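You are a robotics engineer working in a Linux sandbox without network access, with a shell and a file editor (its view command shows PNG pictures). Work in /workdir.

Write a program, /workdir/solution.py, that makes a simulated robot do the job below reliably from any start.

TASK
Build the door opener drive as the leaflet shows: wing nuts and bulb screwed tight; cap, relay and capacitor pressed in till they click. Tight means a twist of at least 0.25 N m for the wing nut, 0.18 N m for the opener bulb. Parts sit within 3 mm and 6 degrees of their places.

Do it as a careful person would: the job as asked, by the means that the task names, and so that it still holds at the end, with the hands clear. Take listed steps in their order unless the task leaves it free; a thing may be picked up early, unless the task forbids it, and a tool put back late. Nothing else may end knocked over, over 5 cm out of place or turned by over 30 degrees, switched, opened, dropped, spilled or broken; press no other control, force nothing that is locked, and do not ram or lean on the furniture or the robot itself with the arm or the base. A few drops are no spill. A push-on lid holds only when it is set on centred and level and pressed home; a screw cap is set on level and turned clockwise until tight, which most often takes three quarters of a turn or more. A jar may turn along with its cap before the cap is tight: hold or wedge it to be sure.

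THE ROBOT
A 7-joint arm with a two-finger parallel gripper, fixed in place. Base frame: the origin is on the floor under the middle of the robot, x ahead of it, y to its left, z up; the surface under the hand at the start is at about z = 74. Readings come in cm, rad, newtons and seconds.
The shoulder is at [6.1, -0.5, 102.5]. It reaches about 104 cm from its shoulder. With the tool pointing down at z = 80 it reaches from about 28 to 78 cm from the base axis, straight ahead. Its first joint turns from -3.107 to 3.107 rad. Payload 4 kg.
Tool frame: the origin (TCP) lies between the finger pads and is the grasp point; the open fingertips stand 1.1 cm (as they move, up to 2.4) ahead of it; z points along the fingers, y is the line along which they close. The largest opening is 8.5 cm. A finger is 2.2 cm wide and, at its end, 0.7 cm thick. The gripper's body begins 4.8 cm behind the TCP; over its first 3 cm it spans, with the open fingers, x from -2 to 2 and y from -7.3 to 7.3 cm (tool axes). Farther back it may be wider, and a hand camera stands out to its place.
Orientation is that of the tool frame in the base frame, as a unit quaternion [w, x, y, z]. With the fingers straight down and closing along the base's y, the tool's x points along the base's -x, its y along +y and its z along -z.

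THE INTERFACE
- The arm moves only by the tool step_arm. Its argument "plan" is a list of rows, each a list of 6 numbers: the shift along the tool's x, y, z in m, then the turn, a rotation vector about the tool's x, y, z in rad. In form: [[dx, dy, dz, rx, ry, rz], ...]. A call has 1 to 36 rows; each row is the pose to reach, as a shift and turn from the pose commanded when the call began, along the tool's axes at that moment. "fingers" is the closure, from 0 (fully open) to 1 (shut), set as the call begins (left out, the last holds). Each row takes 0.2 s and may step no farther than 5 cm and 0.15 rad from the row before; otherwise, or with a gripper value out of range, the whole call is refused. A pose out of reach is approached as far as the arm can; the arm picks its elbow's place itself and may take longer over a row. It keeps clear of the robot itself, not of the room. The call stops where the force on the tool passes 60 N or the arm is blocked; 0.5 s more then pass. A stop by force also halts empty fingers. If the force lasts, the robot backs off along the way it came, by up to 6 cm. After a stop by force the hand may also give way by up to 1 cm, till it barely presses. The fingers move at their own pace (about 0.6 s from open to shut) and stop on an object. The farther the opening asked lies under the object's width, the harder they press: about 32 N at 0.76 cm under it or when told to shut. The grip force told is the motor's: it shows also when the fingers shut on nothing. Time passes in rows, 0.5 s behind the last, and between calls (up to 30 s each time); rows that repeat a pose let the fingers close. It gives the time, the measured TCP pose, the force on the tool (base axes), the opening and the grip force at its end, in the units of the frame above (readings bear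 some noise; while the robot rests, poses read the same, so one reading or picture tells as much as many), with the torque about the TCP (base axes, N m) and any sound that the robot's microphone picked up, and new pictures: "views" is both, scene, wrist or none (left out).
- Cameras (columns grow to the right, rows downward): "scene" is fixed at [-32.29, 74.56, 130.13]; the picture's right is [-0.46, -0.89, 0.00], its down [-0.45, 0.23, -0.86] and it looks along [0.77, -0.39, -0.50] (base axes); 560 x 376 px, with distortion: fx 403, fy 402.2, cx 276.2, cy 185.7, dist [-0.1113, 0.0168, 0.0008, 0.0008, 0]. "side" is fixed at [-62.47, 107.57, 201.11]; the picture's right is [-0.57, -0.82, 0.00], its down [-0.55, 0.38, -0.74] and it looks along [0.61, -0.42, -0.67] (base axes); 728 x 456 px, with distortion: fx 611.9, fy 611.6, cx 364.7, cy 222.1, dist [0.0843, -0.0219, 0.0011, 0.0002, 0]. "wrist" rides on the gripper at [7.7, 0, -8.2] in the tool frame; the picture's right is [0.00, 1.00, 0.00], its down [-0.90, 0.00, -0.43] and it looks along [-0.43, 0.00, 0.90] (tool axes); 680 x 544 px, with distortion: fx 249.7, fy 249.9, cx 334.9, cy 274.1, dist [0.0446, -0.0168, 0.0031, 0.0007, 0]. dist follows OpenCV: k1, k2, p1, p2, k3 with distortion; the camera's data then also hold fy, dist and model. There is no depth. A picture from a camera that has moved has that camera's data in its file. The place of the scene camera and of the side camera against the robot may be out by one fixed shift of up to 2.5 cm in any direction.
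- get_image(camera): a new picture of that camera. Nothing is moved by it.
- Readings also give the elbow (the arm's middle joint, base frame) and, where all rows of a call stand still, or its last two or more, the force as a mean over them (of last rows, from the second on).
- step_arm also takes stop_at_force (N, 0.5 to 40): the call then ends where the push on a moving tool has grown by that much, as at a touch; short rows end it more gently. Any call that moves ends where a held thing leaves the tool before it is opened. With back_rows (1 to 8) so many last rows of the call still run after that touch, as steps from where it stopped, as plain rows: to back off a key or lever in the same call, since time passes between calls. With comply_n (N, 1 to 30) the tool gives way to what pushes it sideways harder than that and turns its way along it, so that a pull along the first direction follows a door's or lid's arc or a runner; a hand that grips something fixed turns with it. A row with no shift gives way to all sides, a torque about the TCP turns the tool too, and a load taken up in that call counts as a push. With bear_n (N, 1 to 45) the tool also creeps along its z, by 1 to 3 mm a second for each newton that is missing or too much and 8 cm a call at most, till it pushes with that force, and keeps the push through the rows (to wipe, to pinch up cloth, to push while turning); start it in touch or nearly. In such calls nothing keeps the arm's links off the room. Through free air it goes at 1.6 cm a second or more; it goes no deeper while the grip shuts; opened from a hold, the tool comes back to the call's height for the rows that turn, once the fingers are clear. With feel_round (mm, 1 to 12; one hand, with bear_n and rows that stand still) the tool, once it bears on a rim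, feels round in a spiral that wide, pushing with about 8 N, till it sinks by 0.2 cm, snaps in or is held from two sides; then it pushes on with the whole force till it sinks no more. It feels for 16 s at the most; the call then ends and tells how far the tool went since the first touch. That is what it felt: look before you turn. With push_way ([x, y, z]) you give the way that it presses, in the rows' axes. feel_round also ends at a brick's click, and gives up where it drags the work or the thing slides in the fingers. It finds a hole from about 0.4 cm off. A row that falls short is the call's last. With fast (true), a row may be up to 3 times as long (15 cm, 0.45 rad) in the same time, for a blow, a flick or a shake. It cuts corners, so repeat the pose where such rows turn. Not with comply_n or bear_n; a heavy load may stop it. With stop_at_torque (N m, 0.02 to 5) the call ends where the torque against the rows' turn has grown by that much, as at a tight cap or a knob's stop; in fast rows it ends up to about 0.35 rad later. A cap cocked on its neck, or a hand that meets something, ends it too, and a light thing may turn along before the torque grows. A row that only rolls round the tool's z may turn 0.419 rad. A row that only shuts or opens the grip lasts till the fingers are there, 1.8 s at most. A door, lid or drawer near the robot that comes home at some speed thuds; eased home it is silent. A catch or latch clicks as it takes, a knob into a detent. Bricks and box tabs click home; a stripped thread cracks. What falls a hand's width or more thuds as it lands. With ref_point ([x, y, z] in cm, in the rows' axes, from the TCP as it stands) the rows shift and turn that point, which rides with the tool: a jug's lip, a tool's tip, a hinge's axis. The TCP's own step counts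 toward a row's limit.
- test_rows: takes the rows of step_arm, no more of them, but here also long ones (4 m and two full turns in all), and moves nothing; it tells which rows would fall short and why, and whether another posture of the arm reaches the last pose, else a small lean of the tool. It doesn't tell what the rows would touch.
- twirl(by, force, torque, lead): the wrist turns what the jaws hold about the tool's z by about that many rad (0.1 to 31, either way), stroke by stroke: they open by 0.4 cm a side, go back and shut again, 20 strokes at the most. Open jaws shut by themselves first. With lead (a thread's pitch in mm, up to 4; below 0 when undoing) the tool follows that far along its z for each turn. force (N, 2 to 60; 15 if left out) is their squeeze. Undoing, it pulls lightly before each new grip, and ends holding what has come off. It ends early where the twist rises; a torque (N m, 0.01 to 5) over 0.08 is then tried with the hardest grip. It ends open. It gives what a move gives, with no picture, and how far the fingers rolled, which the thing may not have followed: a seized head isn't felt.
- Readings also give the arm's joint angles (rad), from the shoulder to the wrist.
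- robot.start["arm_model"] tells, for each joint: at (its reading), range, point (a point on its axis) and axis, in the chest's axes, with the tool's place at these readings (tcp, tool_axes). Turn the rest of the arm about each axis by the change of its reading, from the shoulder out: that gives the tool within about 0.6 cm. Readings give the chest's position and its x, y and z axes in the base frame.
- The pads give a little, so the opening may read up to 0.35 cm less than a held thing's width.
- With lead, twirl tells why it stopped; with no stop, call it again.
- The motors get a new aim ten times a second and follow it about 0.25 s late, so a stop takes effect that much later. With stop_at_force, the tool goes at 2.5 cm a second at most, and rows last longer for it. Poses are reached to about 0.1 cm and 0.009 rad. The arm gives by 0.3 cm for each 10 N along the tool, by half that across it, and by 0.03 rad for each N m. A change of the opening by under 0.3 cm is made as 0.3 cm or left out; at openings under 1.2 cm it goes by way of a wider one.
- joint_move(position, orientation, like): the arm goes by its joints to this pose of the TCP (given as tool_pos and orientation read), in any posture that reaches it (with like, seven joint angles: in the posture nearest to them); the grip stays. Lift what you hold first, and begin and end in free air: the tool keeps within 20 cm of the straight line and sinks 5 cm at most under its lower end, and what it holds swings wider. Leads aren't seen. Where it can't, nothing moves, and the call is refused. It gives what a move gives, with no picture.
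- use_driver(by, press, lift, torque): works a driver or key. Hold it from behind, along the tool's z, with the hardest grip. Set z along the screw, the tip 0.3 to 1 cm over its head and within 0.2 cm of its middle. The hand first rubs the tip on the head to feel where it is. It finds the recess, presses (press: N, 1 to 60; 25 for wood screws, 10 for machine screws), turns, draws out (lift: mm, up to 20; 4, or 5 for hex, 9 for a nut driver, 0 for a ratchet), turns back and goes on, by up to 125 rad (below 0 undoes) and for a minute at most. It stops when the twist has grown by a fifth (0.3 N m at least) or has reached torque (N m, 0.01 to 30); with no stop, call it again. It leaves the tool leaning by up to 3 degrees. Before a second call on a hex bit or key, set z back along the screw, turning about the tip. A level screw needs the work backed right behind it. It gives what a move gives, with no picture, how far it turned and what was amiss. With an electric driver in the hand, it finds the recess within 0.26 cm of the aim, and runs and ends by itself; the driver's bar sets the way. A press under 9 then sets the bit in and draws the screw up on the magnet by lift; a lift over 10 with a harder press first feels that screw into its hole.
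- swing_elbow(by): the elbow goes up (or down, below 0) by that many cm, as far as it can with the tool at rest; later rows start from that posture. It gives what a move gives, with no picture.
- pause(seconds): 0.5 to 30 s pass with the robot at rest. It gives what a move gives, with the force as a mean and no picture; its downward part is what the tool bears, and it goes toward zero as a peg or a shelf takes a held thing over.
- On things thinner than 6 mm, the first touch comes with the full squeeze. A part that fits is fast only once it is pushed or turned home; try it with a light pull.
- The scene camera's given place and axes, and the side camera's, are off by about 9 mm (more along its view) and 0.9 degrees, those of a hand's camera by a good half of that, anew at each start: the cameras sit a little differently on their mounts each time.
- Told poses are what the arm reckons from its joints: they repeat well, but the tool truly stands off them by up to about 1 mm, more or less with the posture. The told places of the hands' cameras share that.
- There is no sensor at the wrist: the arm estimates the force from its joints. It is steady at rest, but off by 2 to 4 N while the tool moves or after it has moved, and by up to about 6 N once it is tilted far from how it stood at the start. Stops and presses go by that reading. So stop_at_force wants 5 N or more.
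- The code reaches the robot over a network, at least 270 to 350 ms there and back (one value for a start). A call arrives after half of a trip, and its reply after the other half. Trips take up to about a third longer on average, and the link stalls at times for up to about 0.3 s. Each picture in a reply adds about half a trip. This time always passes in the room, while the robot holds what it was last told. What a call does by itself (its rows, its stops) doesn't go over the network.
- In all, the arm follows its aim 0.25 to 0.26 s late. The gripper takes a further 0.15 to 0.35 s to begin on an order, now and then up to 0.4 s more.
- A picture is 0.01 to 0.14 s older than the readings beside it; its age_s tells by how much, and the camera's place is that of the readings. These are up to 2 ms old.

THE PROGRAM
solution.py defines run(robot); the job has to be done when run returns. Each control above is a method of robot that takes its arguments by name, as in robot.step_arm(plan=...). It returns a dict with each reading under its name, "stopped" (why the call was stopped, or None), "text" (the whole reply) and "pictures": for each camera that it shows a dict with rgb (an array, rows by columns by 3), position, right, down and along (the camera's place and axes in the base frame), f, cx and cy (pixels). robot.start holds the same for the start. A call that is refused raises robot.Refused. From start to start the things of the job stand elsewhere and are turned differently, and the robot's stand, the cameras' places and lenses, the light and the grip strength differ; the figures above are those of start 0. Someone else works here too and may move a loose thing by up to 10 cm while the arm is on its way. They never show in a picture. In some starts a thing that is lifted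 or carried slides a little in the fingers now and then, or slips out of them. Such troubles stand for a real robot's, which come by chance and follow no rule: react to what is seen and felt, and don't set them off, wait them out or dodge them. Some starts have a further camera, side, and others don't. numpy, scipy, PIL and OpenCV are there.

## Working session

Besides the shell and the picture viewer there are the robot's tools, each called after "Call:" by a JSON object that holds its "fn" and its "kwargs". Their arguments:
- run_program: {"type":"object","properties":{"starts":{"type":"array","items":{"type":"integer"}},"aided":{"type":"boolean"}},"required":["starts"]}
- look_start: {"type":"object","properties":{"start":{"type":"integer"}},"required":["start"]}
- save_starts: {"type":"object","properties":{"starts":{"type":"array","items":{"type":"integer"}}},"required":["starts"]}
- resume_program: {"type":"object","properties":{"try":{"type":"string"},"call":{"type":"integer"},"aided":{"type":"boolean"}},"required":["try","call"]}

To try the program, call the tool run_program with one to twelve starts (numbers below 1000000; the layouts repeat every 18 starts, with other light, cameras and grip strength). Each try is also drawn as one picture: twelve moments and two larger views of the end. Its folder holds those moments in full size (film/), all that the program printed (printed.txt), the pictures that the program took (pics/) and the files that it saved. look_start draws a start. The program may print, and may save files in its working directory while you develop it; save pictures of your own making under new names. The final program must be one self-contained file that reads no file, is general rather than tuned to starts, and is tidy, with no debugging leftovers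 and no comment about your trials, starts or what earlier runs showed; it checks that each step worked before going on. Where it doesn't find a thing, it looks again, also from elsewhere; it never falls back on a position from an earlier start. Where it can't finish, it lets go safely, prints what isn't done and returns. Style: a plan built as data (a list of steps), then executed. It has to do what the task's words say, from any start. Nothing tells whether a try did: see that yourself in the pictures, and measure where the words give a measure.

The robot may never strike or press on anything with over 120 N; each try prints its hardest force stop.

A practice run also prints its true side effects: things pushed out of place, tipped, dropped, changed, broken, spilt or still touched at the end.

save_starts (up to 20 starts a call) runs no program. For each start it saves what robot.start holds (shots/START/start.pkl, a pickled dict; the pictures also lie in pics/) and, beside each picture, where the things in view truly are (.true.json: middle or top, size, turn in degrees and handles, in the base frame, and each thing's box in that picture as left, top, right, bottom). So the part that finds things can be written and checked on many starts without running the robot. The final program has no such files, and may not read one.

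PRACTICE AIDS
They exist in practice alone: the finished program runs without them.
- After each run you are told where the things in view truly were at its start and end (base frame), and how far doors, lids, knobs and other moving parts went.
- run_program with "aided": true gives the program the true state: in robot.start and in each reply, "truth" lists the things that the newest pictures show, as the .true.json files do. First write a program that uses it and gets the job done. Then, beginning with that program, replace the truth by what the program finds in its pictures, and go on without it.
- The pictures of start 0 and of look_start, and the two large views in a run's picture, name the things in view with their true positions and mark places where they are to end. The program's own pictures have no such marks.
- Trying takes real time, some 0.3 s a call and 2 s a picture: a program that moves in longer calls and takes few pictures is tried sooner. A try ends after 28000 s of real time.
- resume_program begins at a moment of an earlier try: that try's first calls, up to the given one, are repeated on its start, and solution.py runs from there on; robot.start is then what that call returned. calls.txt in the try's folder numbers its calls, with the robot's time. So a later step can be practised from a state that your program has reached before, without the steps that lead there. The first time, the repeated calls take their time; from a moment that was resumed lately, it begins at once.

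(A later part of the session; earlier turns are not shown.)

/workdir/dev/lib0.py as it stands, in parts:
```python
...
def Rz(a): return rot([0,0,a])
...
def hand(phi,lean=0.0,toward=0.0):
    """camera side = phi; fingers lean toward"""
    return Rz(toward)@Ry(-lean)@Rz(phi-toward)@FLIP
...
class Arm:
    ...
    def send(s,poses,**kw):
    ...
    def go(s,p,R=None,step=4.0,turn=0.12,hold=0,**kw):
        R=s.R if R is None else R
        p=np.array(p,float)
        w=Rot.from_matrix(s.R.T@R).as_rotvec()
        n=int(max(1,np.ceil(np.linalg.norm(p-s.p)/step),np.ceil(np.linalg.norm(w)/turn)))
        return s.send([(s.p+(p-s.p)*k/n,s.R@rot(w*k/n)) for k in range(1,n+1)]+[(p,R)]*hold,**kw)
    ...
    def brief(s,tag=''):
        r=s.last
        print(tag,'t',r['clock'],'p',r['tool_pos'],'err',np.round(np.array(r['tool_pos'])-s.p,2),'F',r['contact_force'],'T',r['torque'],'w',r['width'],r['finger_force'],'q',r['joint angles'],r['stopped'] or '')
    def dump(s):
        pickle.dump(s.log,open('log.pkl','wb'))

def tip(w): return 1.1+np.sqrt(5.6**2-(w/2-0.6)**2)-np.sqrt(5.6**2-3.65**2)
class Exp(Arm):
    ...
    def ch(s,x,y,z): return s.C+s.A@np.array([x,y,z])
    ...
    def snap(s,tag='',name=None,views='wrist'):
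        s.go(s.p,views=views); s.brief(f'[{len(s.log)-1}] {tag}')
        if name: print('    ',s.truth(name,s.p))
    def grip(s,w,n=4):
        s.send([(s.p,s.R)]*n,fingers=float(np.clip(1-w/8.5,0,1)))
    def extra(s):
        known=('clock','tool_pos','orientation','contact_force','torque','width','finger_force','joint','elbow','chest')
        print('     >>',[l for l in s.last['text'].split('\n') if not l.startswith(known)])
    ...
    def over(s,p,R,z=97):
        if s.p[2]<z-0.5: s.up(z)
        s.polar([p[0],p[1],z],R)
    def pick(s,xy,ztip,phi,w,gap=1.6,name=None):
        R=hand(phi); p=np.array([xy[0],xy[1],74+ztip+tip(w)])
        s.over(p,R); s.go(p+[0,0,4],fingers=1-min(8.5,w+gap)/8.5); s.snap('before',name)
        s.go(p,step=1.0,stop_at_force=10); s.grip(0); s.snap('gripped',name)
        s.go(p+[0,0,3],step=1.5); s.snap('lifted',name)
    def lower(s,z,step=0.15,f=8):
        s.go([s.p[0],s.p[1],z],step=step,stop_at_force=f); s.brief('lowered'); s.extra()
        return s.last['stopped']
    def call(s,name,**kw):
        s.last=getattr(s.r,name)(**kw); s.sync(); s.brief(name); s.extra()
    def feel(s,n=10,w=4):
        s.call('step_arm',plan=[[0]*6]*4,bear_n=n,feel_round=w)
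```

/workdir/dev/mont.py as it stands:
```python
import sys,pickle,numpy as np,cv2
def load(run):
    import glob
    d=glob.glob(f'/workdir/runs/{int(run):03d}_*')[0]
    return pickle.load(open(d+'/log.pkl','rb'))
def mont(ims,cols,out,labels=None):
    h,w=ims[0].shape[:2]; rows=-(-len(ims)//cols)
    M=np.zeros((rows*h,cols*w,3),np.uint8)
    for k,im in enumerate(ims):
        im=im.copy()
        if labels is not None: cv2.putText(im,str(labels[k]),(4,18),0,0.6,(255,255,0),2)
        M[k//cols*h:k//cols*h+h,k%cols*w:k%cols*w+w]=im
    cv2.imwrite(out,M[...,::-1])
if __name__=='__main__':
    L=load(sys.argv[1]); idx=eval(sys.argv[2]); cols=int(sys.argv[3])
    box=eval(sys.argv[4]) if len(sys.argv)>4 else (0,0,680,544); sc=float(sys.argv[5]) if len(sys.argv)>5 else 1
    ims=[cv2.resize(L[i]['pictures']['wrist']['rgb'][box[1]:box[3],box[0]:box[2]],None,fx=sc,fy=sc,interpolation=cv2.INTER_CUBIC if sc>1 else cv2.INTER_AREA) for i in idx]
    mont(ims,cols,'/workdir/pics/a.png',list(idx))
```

Call:
{"fn": "run_program", "kwargs": {"starts": [5], "aided": true}}

```text
start 5: the program ran to its end; ended at 247 s after 116 calls; force stops 0; side effects: none; picture: runs/005_start5/film.png
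truly, at the start (base frame, cm): flanged bearing middle [22.7, 43.0, 75.0], turned 102.0 degrees; flanged bearing middle [43.1, 60.5, 75.0], turned -41.0 degrees; drive shaft middle [37.8, 59.0, 80.4], turned -45.0 degrees; nylon gear middle [28.7, 51.8, 75.6], turned 19.0 degrees; shaft spacer middle [13.2, 63.2, 74.6], turned 59.0 degrees; bearing bridge middle [24.4, 63.3, 75.3], turned 45.0 degrees; chain sprocket middle [63.9, 39.8, 74.8], turned 45.0 degrees; control board middle [73.3, 10.0, 74.8], turned -6.0 degrees; wing nut middle [48.7, 9.3, 75.0], turned 137.0 degrees; wing nut middle [37.7, 18.6, 75.0], turned 130.0 degrees; shaft cap middle [57.2, -2.8, 74.8], turned 69.0 degrees; motor capacitor middle [62.1, 4.1, 75.7], turned -97.0 degrees; motor relay middle [79.3, -2.5, 75.5], turned -159.0 degrees; opener bulb middle [85.3, 26.9, 75.9], turned 171.0 degrees
truly, at the end (base frame, cm): flanged bearing middle [45.8, 33.7, 75.8], turned 99.0 degrees; flanged bearing middle [43.1, 60.5, 75.0], turned -41.0 degrees; drive shaft middle [45.9, 33.6, 80.4], turned -22.0 degrees; nylon gear middle [45.8, 33.6, 78.5], turned 38.0 degrees; shaft spacer middle [45.9, 33.5, 80.7], turned 44.0 degrees; bearing bridge middle [45.9, 33.7, 82.2], turned 135.0 degrees; chain sprocket middle [63.9, 39.8, 74.8], turned 45.0 degrees; control board middle [73.3, 10.0, 74.8], turned -6.0 degrees; wing nut middle [48.7, 9.3, 75.0], turned 137.0 degrees; wing nut middle [37.7, 18.6, 75.0], turned 130.0 degrees; shaft cap middle [57.2, -2.8, 74.8], turned 69.0 degrees; motor capacitor middle [62.1, 4.1, 75.7], turned -97.0 degrees; motor relay middle [79.3, -2.5, 75.5], turned -159.0 degrees; opener bulb middle [85.3, 26.9, 75.9], turned 171.0 degrees; opener chassis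 middle [48.1, 33.9, 78.6], turned -45.0 degrees; leaflet middle [66.0, 65.1, 87.3], turned -59.0 degrees
e, as far along as the tool got"]
   bottom at 9.317140072645442
[40] stuck t 232.2 p [45.72, 33.74, 85.23] err [ 0.   -0.01 -0.01] F [0.5, -0.5, -1.3] T [-0.04, 0.16, 0.1] w 3.61 39.5 q [0.281, 0.833, -0.756, 1.496, 0.616, 1.063, 1.176] 
     {'name': 'bearing bridge', 'centre': [46.1, 33.6, 83.7], 'size': [14.6, 3.6, 0.8], 'yaw': 135.0, 'tilt': 1, 'foot_top_z': [83.3, 84.1]}
step_arm t 237.5 p [45.5, 33.91, 83.74] err [0. 0. 0.] F [-0.5, -0.6, -1.2] T [0.02, 0.18, 0.02] w 3.61 40.1 q [0.293, 0.855, -0.742, 1.504, 0.625, 1.038, 1.169] stopped in row 4: it sank and bears again, or is held from two sides; the commanded pose is now the measured one
     >> ['mean force: [-1.28, -1.84, 4.22]', 'the tool went since the first touch: [-0.21, 0.16, -1.5]', 'stopped in row 4: it sank and bears again, or is held from two sides; the commanded pose is now the measured one']
   bottom at 7.817140072645442
[41] felt t 238.5 p [45.5, 33.91, 83.74] err [0. 0. 0.] F [0.0, -0.9, -0.8] T [0.04, 0.22, -0.05] w 3.61 40.0 q [0.293, 0.855, -0.742, 1.504, 0.625, 1.038, 1.169] 
     {'name': 'bearing bridge', 'centre': [45.9, 33.7, 82.2], 'size': [14.6, 3.6, 0.8], 'yaw': 135.0, 'tilt': 0, 'foot_top_z': [81.8, 82.6]}
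STOP stopped in row 3: the force on the tool changed by as much as was asked; the commanded pose now lies on the row's line, as far along as the tool got []
lowered t 240.3 p [45.49, 33.9, 83.74] err [0. 0. 0.] F [-0.2, -1.5, -0.4] T [0.09, 0.19, 0.0] w 3.61 40.0 q [0.293, 0.855, -0.742, 1.504, 0.625, 1.038, 1.169] stopped in row 3: the force on the tool changed by as much as was asked; the commanded pose now lies on the row's line, as far along as the tool got
     >> ["stopped in row 3: the force on the tool changed by as much as was asked; the commanded pose now lies on the row's line, as far along as the tool got"]
   bottom at 7.817140072645442
[42] seated t 241.3 p [45.5, 33.91, 83.74] err [0.01 0.01 0.  ] F [0.0, -1.6, -0.7] T [0.09, 0.18, 0.0] w 3.61 39.6 q [0.293, 0.855, -0.742, 1.504, 0.625, 1.038, 1.169] 
     {'name': 'bearing bridge', 'centre': [45.9, 33.7, 82.2], 'size': [14.6, 3.6, 0.8], 'yaw': 135.0, 'tilt': 0, 'foot_top_z': [81.8, 82.6]}
[43] released t 246.5 p [45.49, 33.95, 87.73] err [ 0.    0.05 -0.01] F [0.3, -0.7, -0.4] T [-0.04, -0.12, 0.07] w 4.65 0.0 q [0.283, 0.803, -0.771, 1.459, 0.581, 1.126, 1.203] 
     {'name': 'bearing bridge', 'centre': [45.9, 33.7, 82.2], 'size': [14.6, 3.6, 0.8], 'yaw': 135.0, 'tilt': 0, 'foot_top_z': [81.8, 82.6]}
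```

```bash
cd /workdir; cat > dev/pr.py <<'EOF'
import sys,re,glob
d=glob.glob(f'/workdir/runs/{int(sys.argv[1]):03d}_*')[0]
for l in open(d+'/printed.txt'):
    l=l.rstrip()
    if l.startswith('STOP'): continue
    l=re.sub(r" q \[[^\]]*\]","",l); l=re.sub(r"; the commanded pose[^'\"]*","",l); l=re.sub(r"'size': \[[^\]]*\], |'name': |, 'foot_top_z': \[[^\]]*\]","",l)
    l=l.replace('stopped in row','row').replace('the force on the tool changed by as much as was asked','force')
    if re.match(r'\s+>> \[("row \d+: force")?\]$',l): continue
    print(l.replace(', ',',')[:220])
EOF
python3 dev/pr.py 5 | grep -v -A1 -E "before|above|lifted" | grep -v '^--' | head -120
```

```text
f=0.2 t 1.5 p [42.23,6.39,108.01] err [-0.01  0.01  0.  ] F [0.0,0.0,-0.1] T [0.0,-0.01,-0.02] w 6.83 0.0
f=0.4 t 3.4 p [42.23,6.39,108.01] err [-0.01  0.01  0.  ] F [0.1,0.0,-0.2] T [-0.01,0.0,-0.02] w 5.12 0.0
f=0.6 t 5.3 p [42.23,6.39,108.01] err [-0.01  0.01  0.  ] F [0.1,0.0,-0.2] T [-0.02,0.01,0.02] w 3.44 0.0
f=0.8 t 7.2 p [42.23,6.39,108.01] err [-0.01  0.01  0.  ] F [0.1,0.0,-0.2] T [-0.01,-0.01,-0.02] w 1.71 0.0
f=0.9 t 9.1 p [42.23,6.39,108.01] err [-0.01  0.01  0.  ] F [0.1,0.0,-0.2] T [0.0,0.01,0.01] w 0.87 0.0
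f=1.0 t 11.1 p [42.23,6.39,108.01] err [-0.01  0.01  0.  ] F [0.1,0.0,-0.1] T [-0.01,-0.02,-0.01] w 0.0 32.0
f=0.0 t 13.4 p [42.23,6.39,108.01] err [-0.01  0.01  0.  ] F [0.1,0.0,-0.2] T [0.0,0.03,-0.01] w 8.48 0.2
[7] before t 19.9 p [22.73,43.03,81.4] err [0.03 0.03 0.  ] F [-0.7,-0.9,-1.3] T [0.07,-0.09,-0.02] w 4.48 0.1
     {'flanged bearing','centre': [22.7,43.0,75.0],'yaw': 102.0,'tilt': 0}
[8] gripped t 25.5 p [22.73,43.01,77.44] err [0.03 0.01 0.04] F [0.6,-1.2,-0.3] T [0.08,-0.13,0.06] w 2.72 39.7
     {'flanged bearing','centre': [22.8,43.0,75.1],'yaw': 103.0,'tilt': 0}
[9] lifted t 27.8 p [22.74,43.0,80.42] err [0.04 0.   0.02] F [0.9,-1.2,-2.6] T [0.15,0.07,0.09] w 2.72 39.2
     {'flanged bearing','centre': [22.8,43.0,78.0],'yaw': 103.0,'tilt': 0}
[10] above t 35.8 p [45.68,33.74,79.82] err [0.04 0.05 0.02] F [1.2,-1.2,-2.1] T [0.05,0.26,0.11] w 2.72 39.7
     {'flanged bearing','centre': [45.8,33.6,77.4],'yaw': 87.0,'tilt': 0}
lowered t 39.1 p [45.63,33.81,78.61] err [0. 0. 0.] F [-0.1,1.1,0.1] T [-0.03,-0.15,0.12] w 2.72 39.7 row 12: force's line,as far along as the tool got
     >> ["row 12: force's line,as far along as the tool got"]
   bottom at 1.2144952208959765
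[11] stuck t 40.1 p [45.63,33.81,78.61] err [0. 0. 0.] F [-0.2,2.3,0.0] T [-0.07,-0.16,0.19] w 2.72 39.8
     {'flanged bearing','centre': [45.7,33.7,76.2],'yaw': 88.0,'tilt': 0}
step_arm t 48.4 p [45.6,33.79,78.61] err [0. 0. 0.] F [-0.2,-1.4,-1.8] T [0.38,-0.08,0.11] w 2.72 39.8 row 4: it sank and bears again,or is held from two sides
     >> ['mean force: [-0.96,0.38,6.59]','the tool went since the first touch: [-0.03,-0.02,0.0]','row 4: it sank and bears again,or is held from two sides']
   bottom at 1.2144952208959765
[12] felt t 49.3 p [45.6,33.79,78.61] err [0. 0. 0.] F [0.0,-2.0,-1.4] T [0.32,-0.09,0.14] w 2.72 39.9
     {'flanged bearing','centre': [45.7,33.7,76.2],'yaw': 88.0,'tilt': 1}
lowered t 51.2 p [45.6,33.79,78.61] err [0. 0. 0.] F [-0.6,-2.1,-1.1] T [0.25,-0.07,0.13] w 2.72 40.0 row 5: force's line,as far along as the tool got
     >> ["row 5: force's line,as far along as the tool got"]
   bottom at 1.2144952208959765
[13] seated t 52.2 p [45.61,33.8,78.61] err [0.01 0.01 0.  ] F [-0.7,-2.2,-1.5] T [0.26,-0.09,0.09] w 2.72 39.6
     {'flanged bearing','centre': [45.7,33.7,76.2],'yaw': 88.0,'tilt': 1}
[14] released t 61.2 p [45.57,33.78,82.62] err [-0.03 -0.01  0.01] F [0.4,-0.3,-1.3] T [0.06,-0.05,-0.07] w 3.84 0.1
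     {'flanged bearing','centre': [45.7,33.7,75.8],'yaw': 90.0,'tilt': 0}
[15] before t 67.9 p [37.77,58.96,89.4] err [-0.03 -0.04 -0.05] F [0.1,-1.2,-2.3] T [0.05,0.12,0.01] w 2.83 0.1
     {'drive shaft','centre': [37.8,59.0,80.4],'yaw': -45.0,'tilt': 0}
[16] gripped t 73.3 p [37.79,58.99,85.37] err [-0.01 -0.01 -0.08] F [0.7,-1.7,-0.7] T [0.16,0.23,-0.05] w 1.29 39.6
     {'drive shaft','centre': [37.9,59.0,80.5],'yaw': -45.0,'tilt': 1}
[17] lifted t 75.6 p [37.79,58.99,88.34] err [-0.01 -0.01 -0.11] F [1.1,0.3,-2.1] T [-0.06,0.31,-0.07] w 1.29 39.6
     {'drive shaft','centre': [37.9,59.0,83.4],'yaw': -45.0,'tilt': 1}
[18] out t 78.2 p [37.79,59.04,99.94] err [-0.01  0.04 -0.06] F [0.4,-1.7,-1.6] T [0.27,0.16,-0.07] w 1.29 40.3
[19] above t 84.2 p [45.66,33.69,87.85] err [ 0.02 -0.   -0.  ] F [0.6,-2.0,-1.1] T [0.31,0.0,0.06] w 1.29 39.9
     {'drive shaft','centre': [45.7,33.6,82.9],'yaw': -45.0,'tilt': 0}
lowered t 89.1 p [45.65,33.74,85.3] err [0.01 0.05 0.35] F [-0.1,-1.5,5.8] T [0.07,0.22,0.16] w 1.29 40.2
   bottom at 0.34705780511638196
[20] seated t 90.1 p [45.65,33.74,85.3] err [0.01 0.05 0.35] F [-0.1,-1.5,5.6] T [0.07,0.2,0.16] w 1.29 39.8
     {'drive shaft','centre': [45.7,33.7,80.3],'yaw': -45.0,'tilt': 0}
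[21] released t 94.9 p [45.65,33.72,88.95] err [ 0.01  0.03 -0.  ] F [0.5,-0.2,-1.5] T [-0.07,0.13,-0.02] w 2.24 0.1
     {'drive shaft','centre': [45.7,33.7,80.3],'yaw': -45.0,'tilt': 0}
[22] before t 101.2 p [28.69,51.78,82.67] err [-0.01 -0.02  0.  ] F [0.6,-0.3,-2.0] T [0.08,0.14,-0.02] w 4.17 0.1
     {'nylon gear','centre': [28.7,51.8,75.6],'yaw': 19.0,'tilt': 0}
[23] gripped t 106.7 p [28.68,51.78,78.64] err [-0.02 -0.02 -0.03] F [-0.3,-0.9,-1.9] T [0.08,-0.01,0.04] w 2.6 40.0
     {'nylon gear','centre': [28.8,51.7,75.6],'yaw': 19.0,'tilt': 0}
[24] lifted t 109.0 p [28.66,51.8,81.62] err [-0.04  0.   -0.05] F [-0.2,0.1,-1.7] T [-0.03,-0.02,-0.1] w 2.6 39.6
     {'nylon gear','centre': [28.7,51.7,78.6],'yaw': 19.0,'tilt': 0}
[25] above t 117.6 p [45.66,33.68,91.38] err [ 0.02 -0.01  0.01] F [0.9,-0.9,-2.4] T [0.12,0.19,-0.06] w 2.6 40.0
     {'nylon gear','centre': [45.7,33.6,88.3],'yaw': 15.0,'tilt': 0}
lowered t 131.9 p [45.63,33.72,81.98] err [-0.01  0.03  0.01] F [-0.9,-0.2,-1.7] T [0.18,-0.14,0.14] w 2.6 39.9
   bottom at 3.314908939794641
[26] seated t 132.8 p [45.63,33.73,81.99] err [-0.01  0.04  0.02] F [-1.0,-0.4,-1.9] T [0.18,-0.12,0.14] w 2.6 40.0
     {'nylon gear','centre': [45.7,33.6,78.9],'yaw': 15.0,'tilt': 0}
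[27] released t 137.3 p [45.63,33.73,85.96] err [-0.01  0.04 -0.01] F [0.2,0.0,-1.9] T [0.02,0.07,0.13] w 3.53 0.1
     {'nylon gear','centre': [45.7,33.7,78.5],'yaw': 16.0,'tilt': 0}
[28] before t 146.3 p [13.21,63.16,80.6] err [ 0.01 -0.04 -0.03] F [0.2,-0.5,-2.1] T [0.15,0.08,0.04] w 3.81 0.0
     {'shaft spacer','centre': [13.2,63.2,74.6],'yaw': 59.0,'tilt': 0}
[29] gripped t 151.8 p [13.21,63.15,76.58] err [ 0.01 -0.05 -0.05] F [0.2,-0.9,-0.5] T [0.24,0.09,0.08] w 2.21 39.5
     {'shaft spacer','centre': [13.3,63.2,74.6],'yaw': 59.0,'tilt': 0}
[30] lifted t 154.1 p [13.24,63.19,79.58] err [ 0.04 -0.01 -0.05] F [1.2,-1.8,0.2] T [0.32,0.17,-0.05] w 2.21 40.1
     {'shaft spacer','centre': [13.3,63.2,77.6],'yaw': 59.0,'tilt': 0}
[31] above t 162.2 p [45.66,33.73,89.3] err [ 0.02  0.04 -0.03] F [1.1,-1.5,-0.7] T [0.19,0.12,-0.08] w 2.21 40.0
     {'shaft spacer','centre': [45.7,33.6,87.3],'yaw': 44.0,'tilt': 0}
lowered t 173.8 p [45.61,33.67,82.7] err [0. 0. 0.] F [-0.4,-0.8,0.2] T [0.05,0.03,0.03] w 2.21 40.2 row 13: force's line,as far along as the tool got
     >> ["row 13: force's line,as far along as the tool got"]
   bottom at 6.069423898162651
[32] stuck t 174.7 p [45.63,33.68,82.7] err [0.02 0.01 0.  ] F [-0.3,-0.7,-0.2] T [0.01,0.03,0.04] w 2.21 39.7
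     {'shaft spacer','centre': [45.7,33.5,80.7],'yaw': 44.0,'tilt': 0}
step_arm t 192.2 p [45.78,33.62,82.67] err [0. 0. 0.] F [1.2,1.8,5.3] T [0.21,0.2,0.05] w 2.21 39.8
     >> ['mean force: [0.18,-0.68,6.99]','the tool went since the first touch: [0.15,-0.08,-0.03]']
   bottom at 6.03942389816265
[33] felt t 193.2 p [45.78,33.61,82.66] err [ 0.   -0.01 -0.01] F [1.2,1.7,5.4] T [0.17,0.19,0.02] w 2.21 39.5
     {'shaft spacer','centre': [45.9,33.5,80.7],'yaw': 44.0,'tilt': 0}
lowered t 195.1 p [45.78,33.62,82.67] err [0. 0. 0.] F [0.4,-0.5,-1.4] T [0.0,0.21,0.0] w 2.21 39.6 row 5: force's line,as far along as the tool got
     >> ["row 5: force's line,as far along as the tool got"]
   bottom at 6.03942389816265
[34] seated t 196.1 p [45.78,33.63,82.67] err [0.   0.01 0.  ] F [0.6,-0.5,-1.6] T [-0.01,0.22,0.03] w 2.21 39.9
     {'shaft spacer','centre': [45.9,33.5,80.7],'yaw': 44.0,'tilt': 0}
[35] released t 200.8 p [45.77,33.64,86.65] err [-0.01  0.02 -0.02] F [0.3,-0.9,-1.7] T [0.14,-0.01,0.01] w 3.16 0.1
     {'shaft spacer','centre': [45.9,33.5,80.7],'yaw': 44.0,'tilt': 0}
[36] before t 208.0 p [24.39,63.31,80.79] err [-0.01  0.01 -0.03] F [-0.5,-2.0,-1.8] T [0.28,0.07,0.06] w 5.15 0.0
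     {'bearing bridge','centre': [24.4,63.3,75.3],'yaw': 45.0,'tilt': 0}
[37] gripped t 213.8 p [24.37,63.31,76.78] err [-0.03  0.01 -0.04] F [-0.7,-1.1,-0.9] T [0.17,-0.02,0.01] w 3.61 39.0
     {'bearing bridge','centre': [24.4,63.3,75.3],'yaw': 45.0,'tilt': 0}
[38] lifted t 216.1 p [24.4,63.29,79.78] err [ 0.   -0.01 -0.04] F [1.1,-1.1,-2.4] T [0.17,0.11,-0.01] w 3.61 40.0
     {'bearing bridge','centre': [24.4,63.2,78.3],'yaw': 45.0,'tilt': 0}
[39] above t 224.7 p [45.68,33.73,88.62] err [ 0.04  0.04 -0.  ] F [0.7,-1.3,-0.7] T [0.15,0.0,0.08] w 3.61 40.1
     {'bearing bridge','centre': [46.0,33.5,87.1],'yaw': 135.0,'tilt': 1}
lowered t 231.2 p [45.72,33.75,85.24] err [0. 0. 0.] F [0.5,-0.8,-1.0] T [-0.04,0.16,0.08] w 3.61 40.1 row 28: force's line,as far along as the tool got
     >> ["row 28: force's line,as far along as the tool got"]
   bottom at 9.317140072645442
[40] stuck t 232.2 p [45.72,33.74,85.23] err [ 0.   -0.01 -0.01] F [0.5,-0.5,-1.3] T [-0.04,0.16,0.1] w 3.61 39.5
     {'bearing bridge','centre': [46.1,33.6,83.7],'yaw': 135.0,'tilt': 1}
step_arm t 237.5 p [45.5,33.91,83.74] err [0. 0. 0.] F [-0.5,-0.6,-1.2] T [0.02,0.18,0.02] w 3.61 40.1 row 4: it sank and bears again,or is held from two sides
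     >> ['mean force: [-1.28,-1.84,4.22]','the tool went since the first touch: [-0.21,0.16,-1.5]','row 4: it sank and bears again,or is held from two sides']
   bottom at 7.817140072645442
[41] felt t 238.5 p [45.5,33.91,83.74] err [0. 0. 0.] F [0.0,-0.9,-0.8] T [0.04,0.22,-0.05] w 3.61 40.0
     {'bearing bridge','centre': [45.9,33.7,82.2],'yaw': 135.0,'tilt': 0}
lowered t 240.3 p [45.49,33.9,83.74] err [0. 0. 0.] F [-0.2,-1.5,-0.4] T [0.09,0.19,0.0] w 3.61 40.0 row 3: force's line,as far along as the tool got
     >> ["row 3: force's line,as far along as the tool got"]
   bottom at 7.817140072645442
[42] seated t 241.3 p [45.5,33.91,83.74] err [0.01 0.01 0.  ] F [0.0,-1.6,-0.7] T [0.09,0.18,0.0] w 3.61 39.6
     {'bearing bridge','centre': [45.9,33.7,82.2],'yaw': 135.0,'tilt': 0}
[43] released t 246.5 p [45.49,33.95,87.73] err [ 0.    0.05 -0.01] F [0.3,-0.7,-0.4] T [-0.04,-0.12,0.07] w 4.65 0.0
     {'bearing bridge','centre': [45.9,33.7,82.2],'yaw': 135.0,'tilt': 0}
```

```bash
cd /workdir; cat >> dev/lib0.py <<'EOF'
    def put(a,name,ztip,w,zseat,phi=None,zentry=None,xy=(-1.55,-1.9),zrel=None,clear=97,release=True):
        phi=a.yaw+np.pi/2 if phi is None else phi
        h=ztip+tip(w)
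        p=a.ch(*xy,zentry+h+0.4)
        a.over(p,hand(phi),z=clear); a.go(p+[0,0,1]); a.go(p,step=0.5); a.snap('above',name)
        goal=74+(zseat-0.4 if zrel is None else zrel)+h
        a.lower(goal); print('   bottom at',round(a.last['tool_pos'][2]-74-h,2))
        if a.last['tool_pos'][2]-74-h>(zseat if zrel is None else zrel)+0.35:
            a.snap('stuck',name); a.feel(); print('   bottom at',round(a.last['tool_pos'][2]-74-h,2))
            if a.last['tool_pos'][2]>goal: a.lower(goal); print('   bottom at',round(a.last['tool_pos'][2]-74-h,2))
        a.snap('seated',name)
        if release: a.grip(w+1.0); a.go(a.p+[0,0,4],step=1); a.snap('released',name)
EOF
cat > solution.py <<'EOF'
exec(open('/workdir/dev/lib0.py').read())
def run(robot):
    a=Exp(robot); D=np.radians
    a.pick([43.1,60.5],1.4,D(16),2.8,gap=1.2,name='bearing'); a.put('bearing',1.4,2.8,7.35,zentry=12.3)
    a.pick([48.6,9.3],0.3,D(-43),1.8,name='nut'); a.put('nut',0.3,1.8,8.6,zentry=9.3,xy=(4.25,-1.9),release=False,zrel=9.0)
    a.call('twirl',by=3.0,force=15,torque=0.3,lead=1.25); a.snap('tw','nut')
    a.call('twirl',by=10.0,force=15,torque=0.3,lead=1.25); a.snap('tw','nut')
    a.grip(4.5); a.go(a.p+[0,0,4],step=1); a.snap('released','nut')
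    a.pick([37.6,18.6],1.0,D(-50),0.5,name='nut'); a.put('nut',1.0,0.5,8.6,zentry=9.3,xy=(-7.35,-1.9),release=False,zrel=9.0,phi=D(45+100))
    for k in range(2):
        R0=a.R.copy()
        a.go(a.p-[0,0,0.03],a.R@Rz(D(90)),stop_at_torque=0.2); a.brief('turn'); a.extra(); a.snap('turned','nut')
    a.dump()
EOF
```

```text
(no output)
```

Call:
{"fn": "resume_program", "kwargs": {"try": "005_start5", "call": 116, "aided": true}}

```text
start 5: the program ran to its end; ended at 423 s after 66 calls; force stops 0; side effects: do nut1 is still touched; picture: runs/006_start5/film.png
truly, at the start (base frame, cm): flanged bearing middle [22.7, 43.0, 75.0], turned 102.0 degrees; flanged bearing middle [43.1, 60.5, 75.0], turned -41.0 degrees; drive shaft middle [37.8, 59.0, 80.4], turned -45.0 degrees; nylon gear middle [28.7, 51.8, 75.6], turned 19.0 degrees; shaft spacer middle [13.2, 63.2, 74.6], turned 59.0 degrees; bearing bridge middle [24.4, 63.3, 75.3], turned 45.0 degrees; chain sprocket middle [63.9, 39.8, 74.8], turned 45.0 degrees; control board middle [73.3, 10.0, 74.8], turned -6.0 degrees; wing nut middle [48.7, 9.3, 75.0], turned 137.0 degrees; wing nut middle [37.7, 18.6, 75.0], turned 130.0 degrees; shaft cap middle [57.2, -2.8, 74.8], turned 69.0 degrees; motor capacitor middle [62.1, 4.1, 75.7], turned -97.0 degrees; motor relay middle [79.3, -2.5, 75.5], turned -159.0 degrees; opener bulb middle [85.3, 26.9, 75.9], turned 171.0 degrees
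truly, at the end (base frame, cm): flanged bearing middle [45.7, 33.7, 75.8], turned 99.0 degrees; flanged bearing middle [45.8, 33.6, 82.4], turned -25.0 degrees; drive shaft middle [45.7, 33.6, 80.3], turned -25.0 degrees; nylon gear middle [45.7, 33.6, 78.5], turned 37.0 degrees; shaft spacer middle [45.7, 33.6, 80.7], turned 43.0 degrees; bearing bridge middle [45.7, 33.6, 82.2], turned 135.0 degrees; chain sprocket middle [63.9, 39.8, 74.8], turned 45.0 degrees; control board middle [73.3, 10.0, 74.8], turned -6.0 degrees; wing nut middle [49.8, 29.6, 84.0], turned -5.0 degrees; wing nut middle [40.4, 26.6, 84.0], turned 153.0 degrees; shaft cap middle [57.2, -2.8, 74.8], turned 69.0 degrees; motor capacitor middle [62.1, 4.1, 75.7], turned -97.0 degrees; motor relay middle [79.3, -2.5, 75.5], turned -159.0 degrees; opener bulb middle [85.3, 26.9, 75.9], turned 171.0 degrees; opener chassis middle [48.1, 33.9, 78.6], turned -45.0 degrees
e ['out of reach, approached as far as the arm can: row 2 (row 2: joint 6, 7 at its end (1 is at the shoulder); short by 0.6 cm and 0.0 rad)']
[18] above t 401.9 p [40.25, 26.71, 96.43] err [ 0.   -0.01  0.01] F [1.1, -1.5, -0.4] T [0.27, 0.12, 0.0] w 0.39 36.6 q [1.384, 1.29, 2.112, 1.698, -1.187, 2.042, -3.068] 
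     {'name': 'wing nut', 'centre': [40.4, 26.6, 94.0], 'size': [3.8, 1.8, 2.0], 'yaw': 156.0, 'tilt': 0, 'foot_top_z': [92.9, 95.0]}
lowered t 416.9 p [40.26, 26.74, 86.44] err [ 0.01  0.02 -0.  ] F [-1.2, -0.9, -0.6] T [-0.02, -0.1, 0.01] w 0.39 36.3 q [1.429, 1.386, 1.913, 1.852, -1.293, 1.838, -3.063] 
     >> []
   bottom at 9.0
[19] seated t 417.9 p [40.26, 26.74, 86.45] err [0.01 0.02 0.01] F [-1.2, -0.9, -0.6] T [-0.03, -0.09, 0.02] w 0.39 36.2 q [1.429, 1.386, 1.913, 1.852, -1.293, 1.838, -3.063] 
     {'name': 'wing nut', 'centre': [40.5, 26.7, 84.0], 'size': [3.8, 1.8, 2.0], 'yaw': 156.0, 'tilt': 0, 'foot_top_z': [83.0, 85.0]}
STOP None ['out of reach, approached as far as the arm can: row 1 (row 1: joint 6, 7 at its end (1 is at the shoulder); short by 0.1 cm and 0.052 rad)']
turn t 419.3 p [40.24, 26.55, 86.41] err [0. 0. 0.] F [0.0, -0.7, -0.7] T [0.05, 0.11, -0.01] w 0.39 36.1 q [1.37, 1.527, 2.077, 1.861, -1.381, 2.04, -3.06] 
     >> ['out of reach, approached as far as the arm can: row 1 (row 1: joint 6, 7 at its end (1 is at the shoulder); short by 0.1 cm and 0.052 rad)']
[20] turned t 420.2 p [40.23, 26.58, 86.43] err [-0.01  0.03  0.02] F [0.2, -0.6, -0.6] T [0.06, 0.15, -0.02] w 0.39 36.5 q [1.37, 1.527, 2.077, 1.861, -1.381, 2.04, -3.06] 
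     {'name': 'wing nut', 'centre': [40.4, 26.6, 84.0], 'size': [3.8, 1.8, 2.0], 'yaw': 153.0, 'tilt': 0, 'foot_top_z': [83.0, 85.0]}
STOP None ['out of reach, approached as far as the arm can: row 1 (row 1: joint 6, 7 at its end (1 is at the shoulder); short by 0.1 cm and 0.105 rad)']
turn t 421.4 p [40.23, 26.57, 86.43] err [0. 0. 0.] F [0.2, -0.6, -0.7] T [0.07, 0.12, 0.0] w 0.39 36.1 q [1.37, 1.527, 2.077, 1.861, -1.381, 2.04, -3.06] 
     >> ['out of reach, approached as far as the arm can: row 1 (row 1: joint 6, 7 at its end (1 is at the shoulder); short by 0.1 cm and 0.105 rad)']
[21] turned t 422.3 p [40.22, 26.57, 86.43] err [-0.01  0.    0.  ] F [0.1, -0.6, -0.6] T [0.07, 0.11, -0.02] w 0.39 36.3 q [1.37, 1.527, 2.077, 1.861, -1.381, 2.04, -3.06] 
     {'name': 'wing nut', 'centre': [40.4, 26.6, 84.0], 'size': [3.8, 1.8, 2.0], 'yaw': 153.0, 'tilt': 0, 'foot_top_z': [82.9, 85.0]}
```

```bash
cd /workdir; python3 dev/pr.py 6 | head -48 | tail -42; grep -n "STOP" runs/006_start5/printed.txt | cut -c1-220; python3 dev/mont.py 6 "[2,3,5,7,8,9,10,11,12,13,14,16,17,19]" 5 "(215,230,465,450)" 1.6
```

```text
[3] above t 271.0 p [45.57,33.71,90.55] err [-0.07  0.02  0.05] F [0.5,-0.9,-1.4] T [0.18,0.07,0.02] w 2.77 40.2
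     {'flanged bearing','centre': [45.7,33.6,87.8],'yaw': -24.0,'tilt': 0}
lowered t 278.6 p [45.61,33.75,86.32] err [0. 0. 0.] F [0.4,-1.3,0.0] T [-0.07,0.03,-0.03] w 2.77 39.9 row 33: force's line,as far along as the tool got
     >> ["row 33: force's line,as far along as the tool got"]
   bottom at 8.52
[4] stuck t 279.5 p [45.55,33.77,86.33] err [-0.06  0.02  0.01] F [0.5,-0.8,-0.3] T [-0.05,-0.07,0.01] w 2.77 40.0
     {'flanged bearing','centre': [45.7,33.7,75.9],'yaw': 99.0,'tilt': 0}
step_arm t 285.5 p [45.63,33.68,85.17] err [0. 0. 0.] F [0.2,-0.6,-0.1] T [0.07,0.14,0.0] w 2.77 39.8 row 4: it sank and bears again,or is held from two sides
     >> ['mean force: [-0.62,-0.7,5.99]','the tool went since the first touch: [0.08,-0.09,-1.17]','row 4: it sank and bears again,or is held from two sides']
   bottom at 7.37
lowered t 286.9 p [45.66,33.7,85.17] err [0.03 0.02 0.42] F [-1.1,-2.3,6.8] T [0.06,0.24,0.03] w 2.77 39.7
   bottom at 7.37
[5] seated t 287.8 p [45.67,33.7,85.17] err [0.04 0.02 0.42] F [-1.2,-2.3,6.7] T [0.05,0.22,0.03] w 2.77 40.0
     {'flanged bearing','centre': [45.7,33.7,75.8],'yaw': 99.0,'tilt': 0}
[6] released t 292.9 p [45.66,33.72,88.71] err [ 0.03  0.04 -0.04] F [0.3,-1.8,-1.8] T [0.21,0.03,0.01] w 3.84 0.0
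     {'flanged bearing','centre': [45.7,33.7,75.8],'yaw': 99.0,'tilt': 0}
[7] before t 300.2 p [48.64,9.37,80.71] err [ 0.04  0.07 -0.03] F [-0.9,-1.1,-1.3] T [0.08,-0.09,-0.07] w 3.44 0.0
     {'wing nut','centre': [48.7,9.3,75.0],'yaw': 137.0,'tilt': 0}
[8] gripped t 305.6 p [48.65,9.35,76.7] err [ 0.05  0.05 -0.04] F [-0.3,-2.2,-1.6] T [0.31,-0.04,0.16] w 1.79 39.8
     {'wing nut','centre': [48.7,9.4,75.0],'yaw': 137.0,'tilt': 0}
[9] lifted t 307.9 p [48.62,9.35,79.65] err [ 0.02  0.05 -0.09] F [-0.2,-1.5,-0.4] T [0.35,0.03,-0.05] w 1.79 39.2
     {'wing nut','centre': [48.7,9.4,78.0],'yaw': 137.0,'tilt': 0}
[10] above t 316.5 p [49.76,29.6,86.44] err [ 0.02  0.01 -0.  ] F [0.1,-0.6,-0.5] T [0.06,0.01,0.05] w 1.79 40.3
     {'wing nut','centre': [49.8,29.4,84.8],'yaw': -135.0,'tilt': 1}
lowered t 318.4 p [49.73,29.72,85.77] err [-0.01  0.13  0.03] F [-1.3,2.0,1.8] T [0.09,-0.02,-0.09] w 1.79 40.1
   bottom at 9.03
[11] seated t 319.4 p [49.73,29.72,85.77] err [-0.01  0.13  0.03] F [-1.2,2.1,1.8] T [0.13,-0.02,-0.1] w 1.79 40.0
     {'wing nut','centre': [49.8,29.6,84.1],'yaw': -131.0,'tilt': 0}
twirl t 328.6 p [49.52,29.52,85.69] err [0. 0. 0.] F [0.7,-0.8,-0.7] T [0.21,0.14,0.0] w 2.77 0.0
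     >> ['mean force: [0.49,-0.83,-0.91]','fingers rolled: 3.002','strokes: 2']
[12] tw t 329.6 p [49.52,29.52,85.69] err [0. 0. 0.] F [0.6,-0.8,-0.7] T [0.22,0.12,0.01] w 2.77 0.0
     {'wing nut','centre': [49.8,29.6,84.0],'yaw': 57.0,'tilt': 0}
twirl t 375.1 p [49.62,29.65,85.52] err [0. 0. 0.] F [-0.1,-0.5,-0.9] T [0.09,0.13,0.05] w 2.69 0.1
     >> ['mean force: [-0.15,-0.51,-0.89]','fingers rolled: 10.001','strokes: 4']
[13] tw t 376.1 p [49.62,29.65,85.52] err [0. 0. 0.] F [-0.2,-0.5,-0.8] T [0.09,0.1,0.04] w 2.69 0.0
     {'wing nut','centre': [49.8,29.6,84.0],'yaw': -5.0,'tilt': 0}
[14] released t 381.0 p [49.68,29.7,89.47] err [ 0.06  0.05 -0.05] F [0.0,-0.4,-1.6] T [-0.04,0.13,-0.16] w 4.48 0.1
     {'wing nut','centre': [49.8,29.6,84.0],'yaw': -5.0,'tilt': 0}
[15] before t 387.5 p [37.44,18.67,81.54] err [-0.16  0.07  0.1 ] F [0.0,-1.0,-0.9] T [0.16,0.1,0.17] w 2.07 0.1
     {'wing nut','centre': [37.7,18.6,75.0],'yaw': 130.0,'tilt': 0}
[16] gripped t 393.0 p [37.42,18.6,77.51] err [-0.18  0.    0.07] F [0.1,-2.0,-0.5] T [0.32,0.03,-0.03] w 0.39 35.7
     {'wing nut','centre': [37.6,18.6,75.0],'yaw': 164.0,'tilt': 1}
1:STOP None ['out of reach, approached as far as the arm can: row 14 (row 14: joint 4 at its end (1 is at the shoulder); short by 0.9 cm and 0.052 rad)']
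8:STOP None ['out of reach, approached as far as the arm can: row 4 (row 4: joint 4 at its end (1 is at the shoulder); short by 1.8 cm and 0.0 rad)']
11:STOP stopped in row 33: the force on the tool changed by as much as was asked; the commanded pose now lies on the row's line, as far along as the tool got []
50:STOP None ['out of reach, approached as far as the arm can: row 5 (row 5: joint 6, 7 at its end (1 is at the shoulder); short by 0.1 cm and 0.052 rad)']
57:STOP None ['out of reach, approached as far as the arm can: row 3 (row 3: joint 6, 7 at its end (1 is at the shoulder); short by 3.4 cm and 0.07 rad)']
58:STOP None ['out of reach, approached as far as the arm can: row 1 (row 1: joint 6, 7 at its end (1 is at the shoulder); short by 3.3 cm and 0.0 rad)']
59:STOP None ['out of reach, approached as far as the arm can: row 2 (row 2: joint 6, 7 at its end (1 is at the shoulder); short by 0.6 cm and 0.0 rad)']
67:STOP None ['out of reach, approached as far as the arm can: row 1 (row 1: joint 6, 7 at its end (1 is at the shoulder); short by 0.1 cm and 0.052 rad)']
72:STOP None ['out of reach, approached as far as the arm can: row 1 (row 1: joint 6, 7 at its end (1 is at the shoulder); short by 0.1 cm and 0.105 rad)']
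```

View /workdir/pics/a.png

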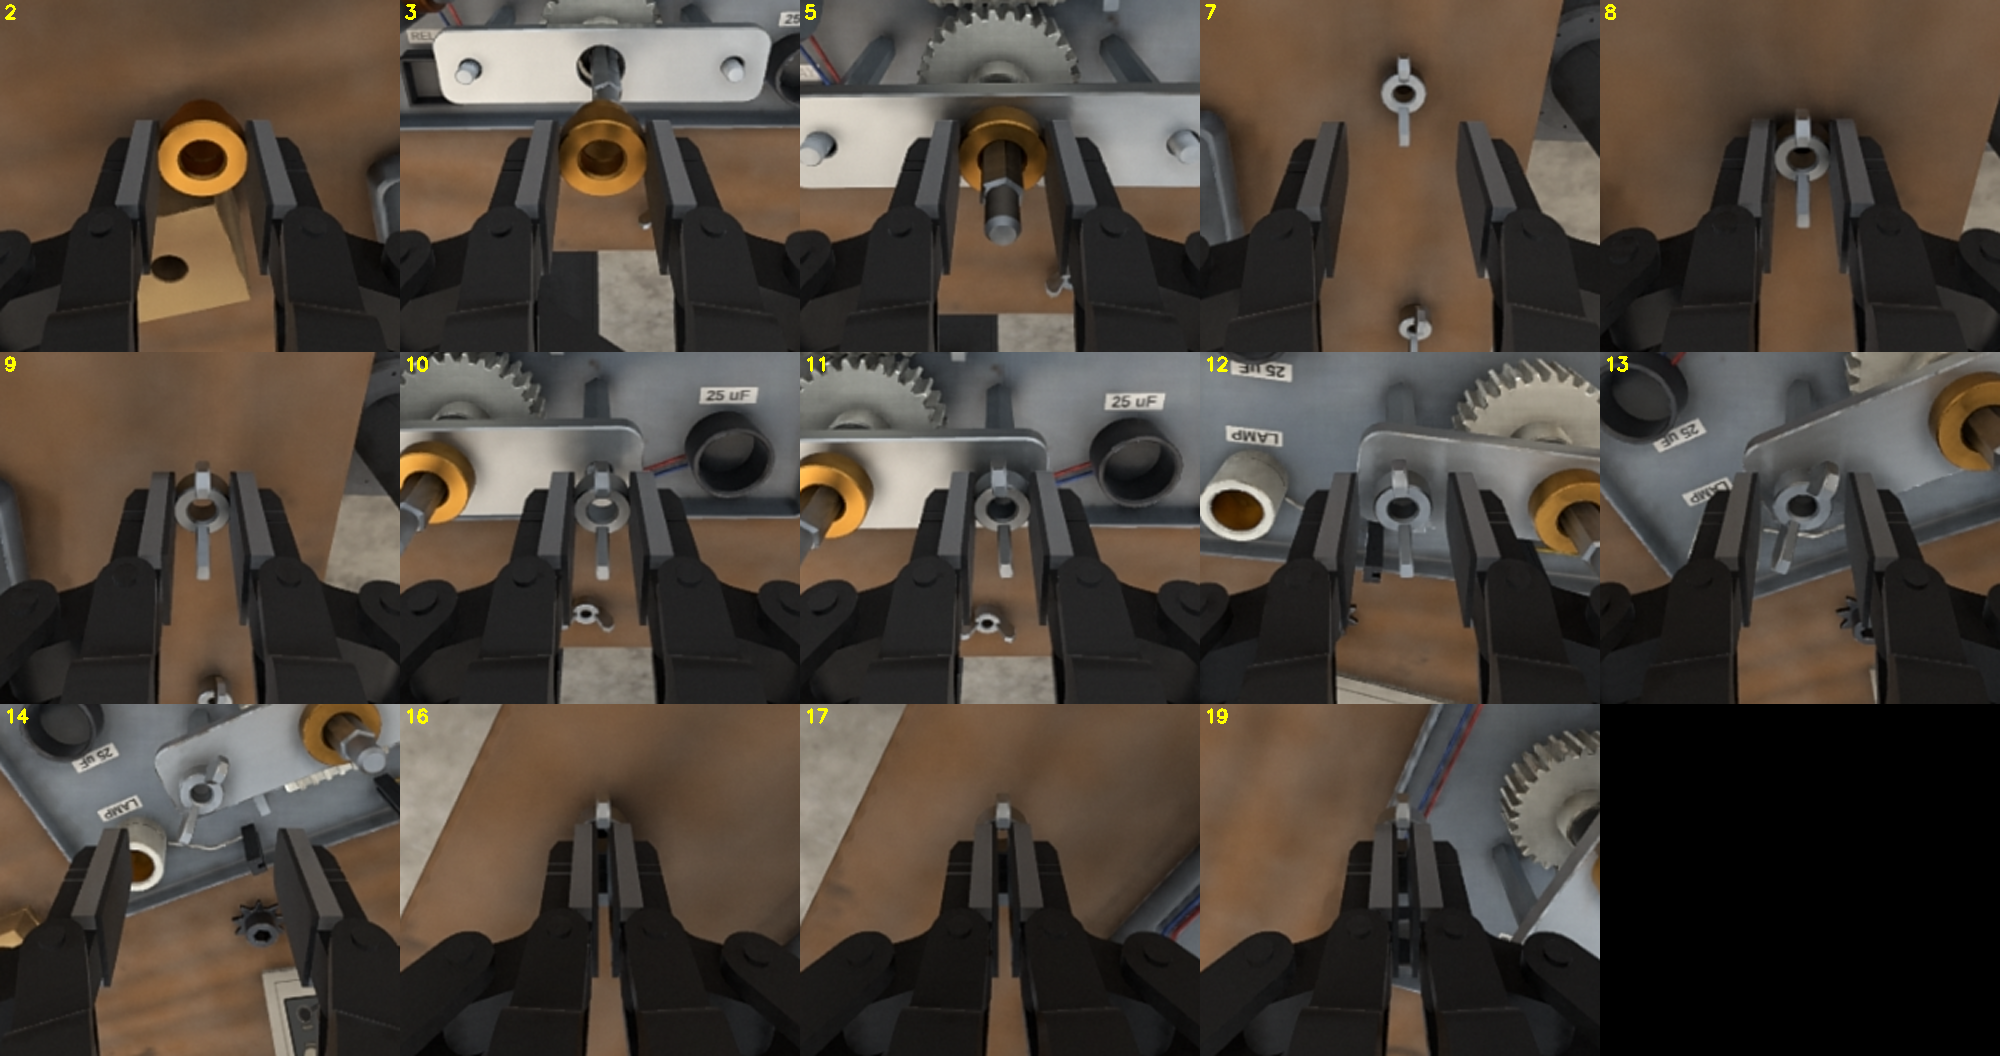

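```bash
cd /workdir; grep -n twirl -B3 runs/006_start5/calls.txt; cat > solution.py <<'EOF'
exec(open('/workdir/dev/lib0.py').read())
def run(robot):
    a=Exp(robot); D=np.radians
    def roll(ang,dz=0,per=0.3,**kw):
        n=int(np.ceil(abs(ang)/per))
        return a.send([(a.p+[0,0,dz*k/n],a.R@Rz(ang*k/n)) for k in range(1,n+1)],**kw)
    a.lower(a.p[2]-0.5,step=0.08,f=6); a.snap('seat','nut')
    roll(D(90),per=0.14,dz=-0.03,stop_at_torque=0.15); a.brief('turn'); a.extra(); a.snap('turned','nut')
    for k in range(12):
        a.grip(4.8); roll(-np.pi,per=0.4); a.grip(0); a.brief('regrip')
        roll(np.pi,per=0.14,dz=-0.06,stop_at_torque=0.15); a.brief('turn'); a.extra(); st=a.last['stopped']; a.snap('turned','nut')
        if st: break
    for k in range(6):
        roll(D(4),per=0.02); a.send([(a.p,a.R)]*3); a.brief('more'); a.extra(); a.snap('more','nut')
        if abs(a.last['torque'][2])>0.5: break
    a.grip(4.8); a.snap('open','nut')
    a.dump()
EOF
```

```text
152-152 316.5 s step_arm
153-153 318.4 s step_arm
154-154 319.4 s step_arm
155:155 328.6 s twirl
156-156 329.6 s step_arm
157:157 375.1 s twirl
```

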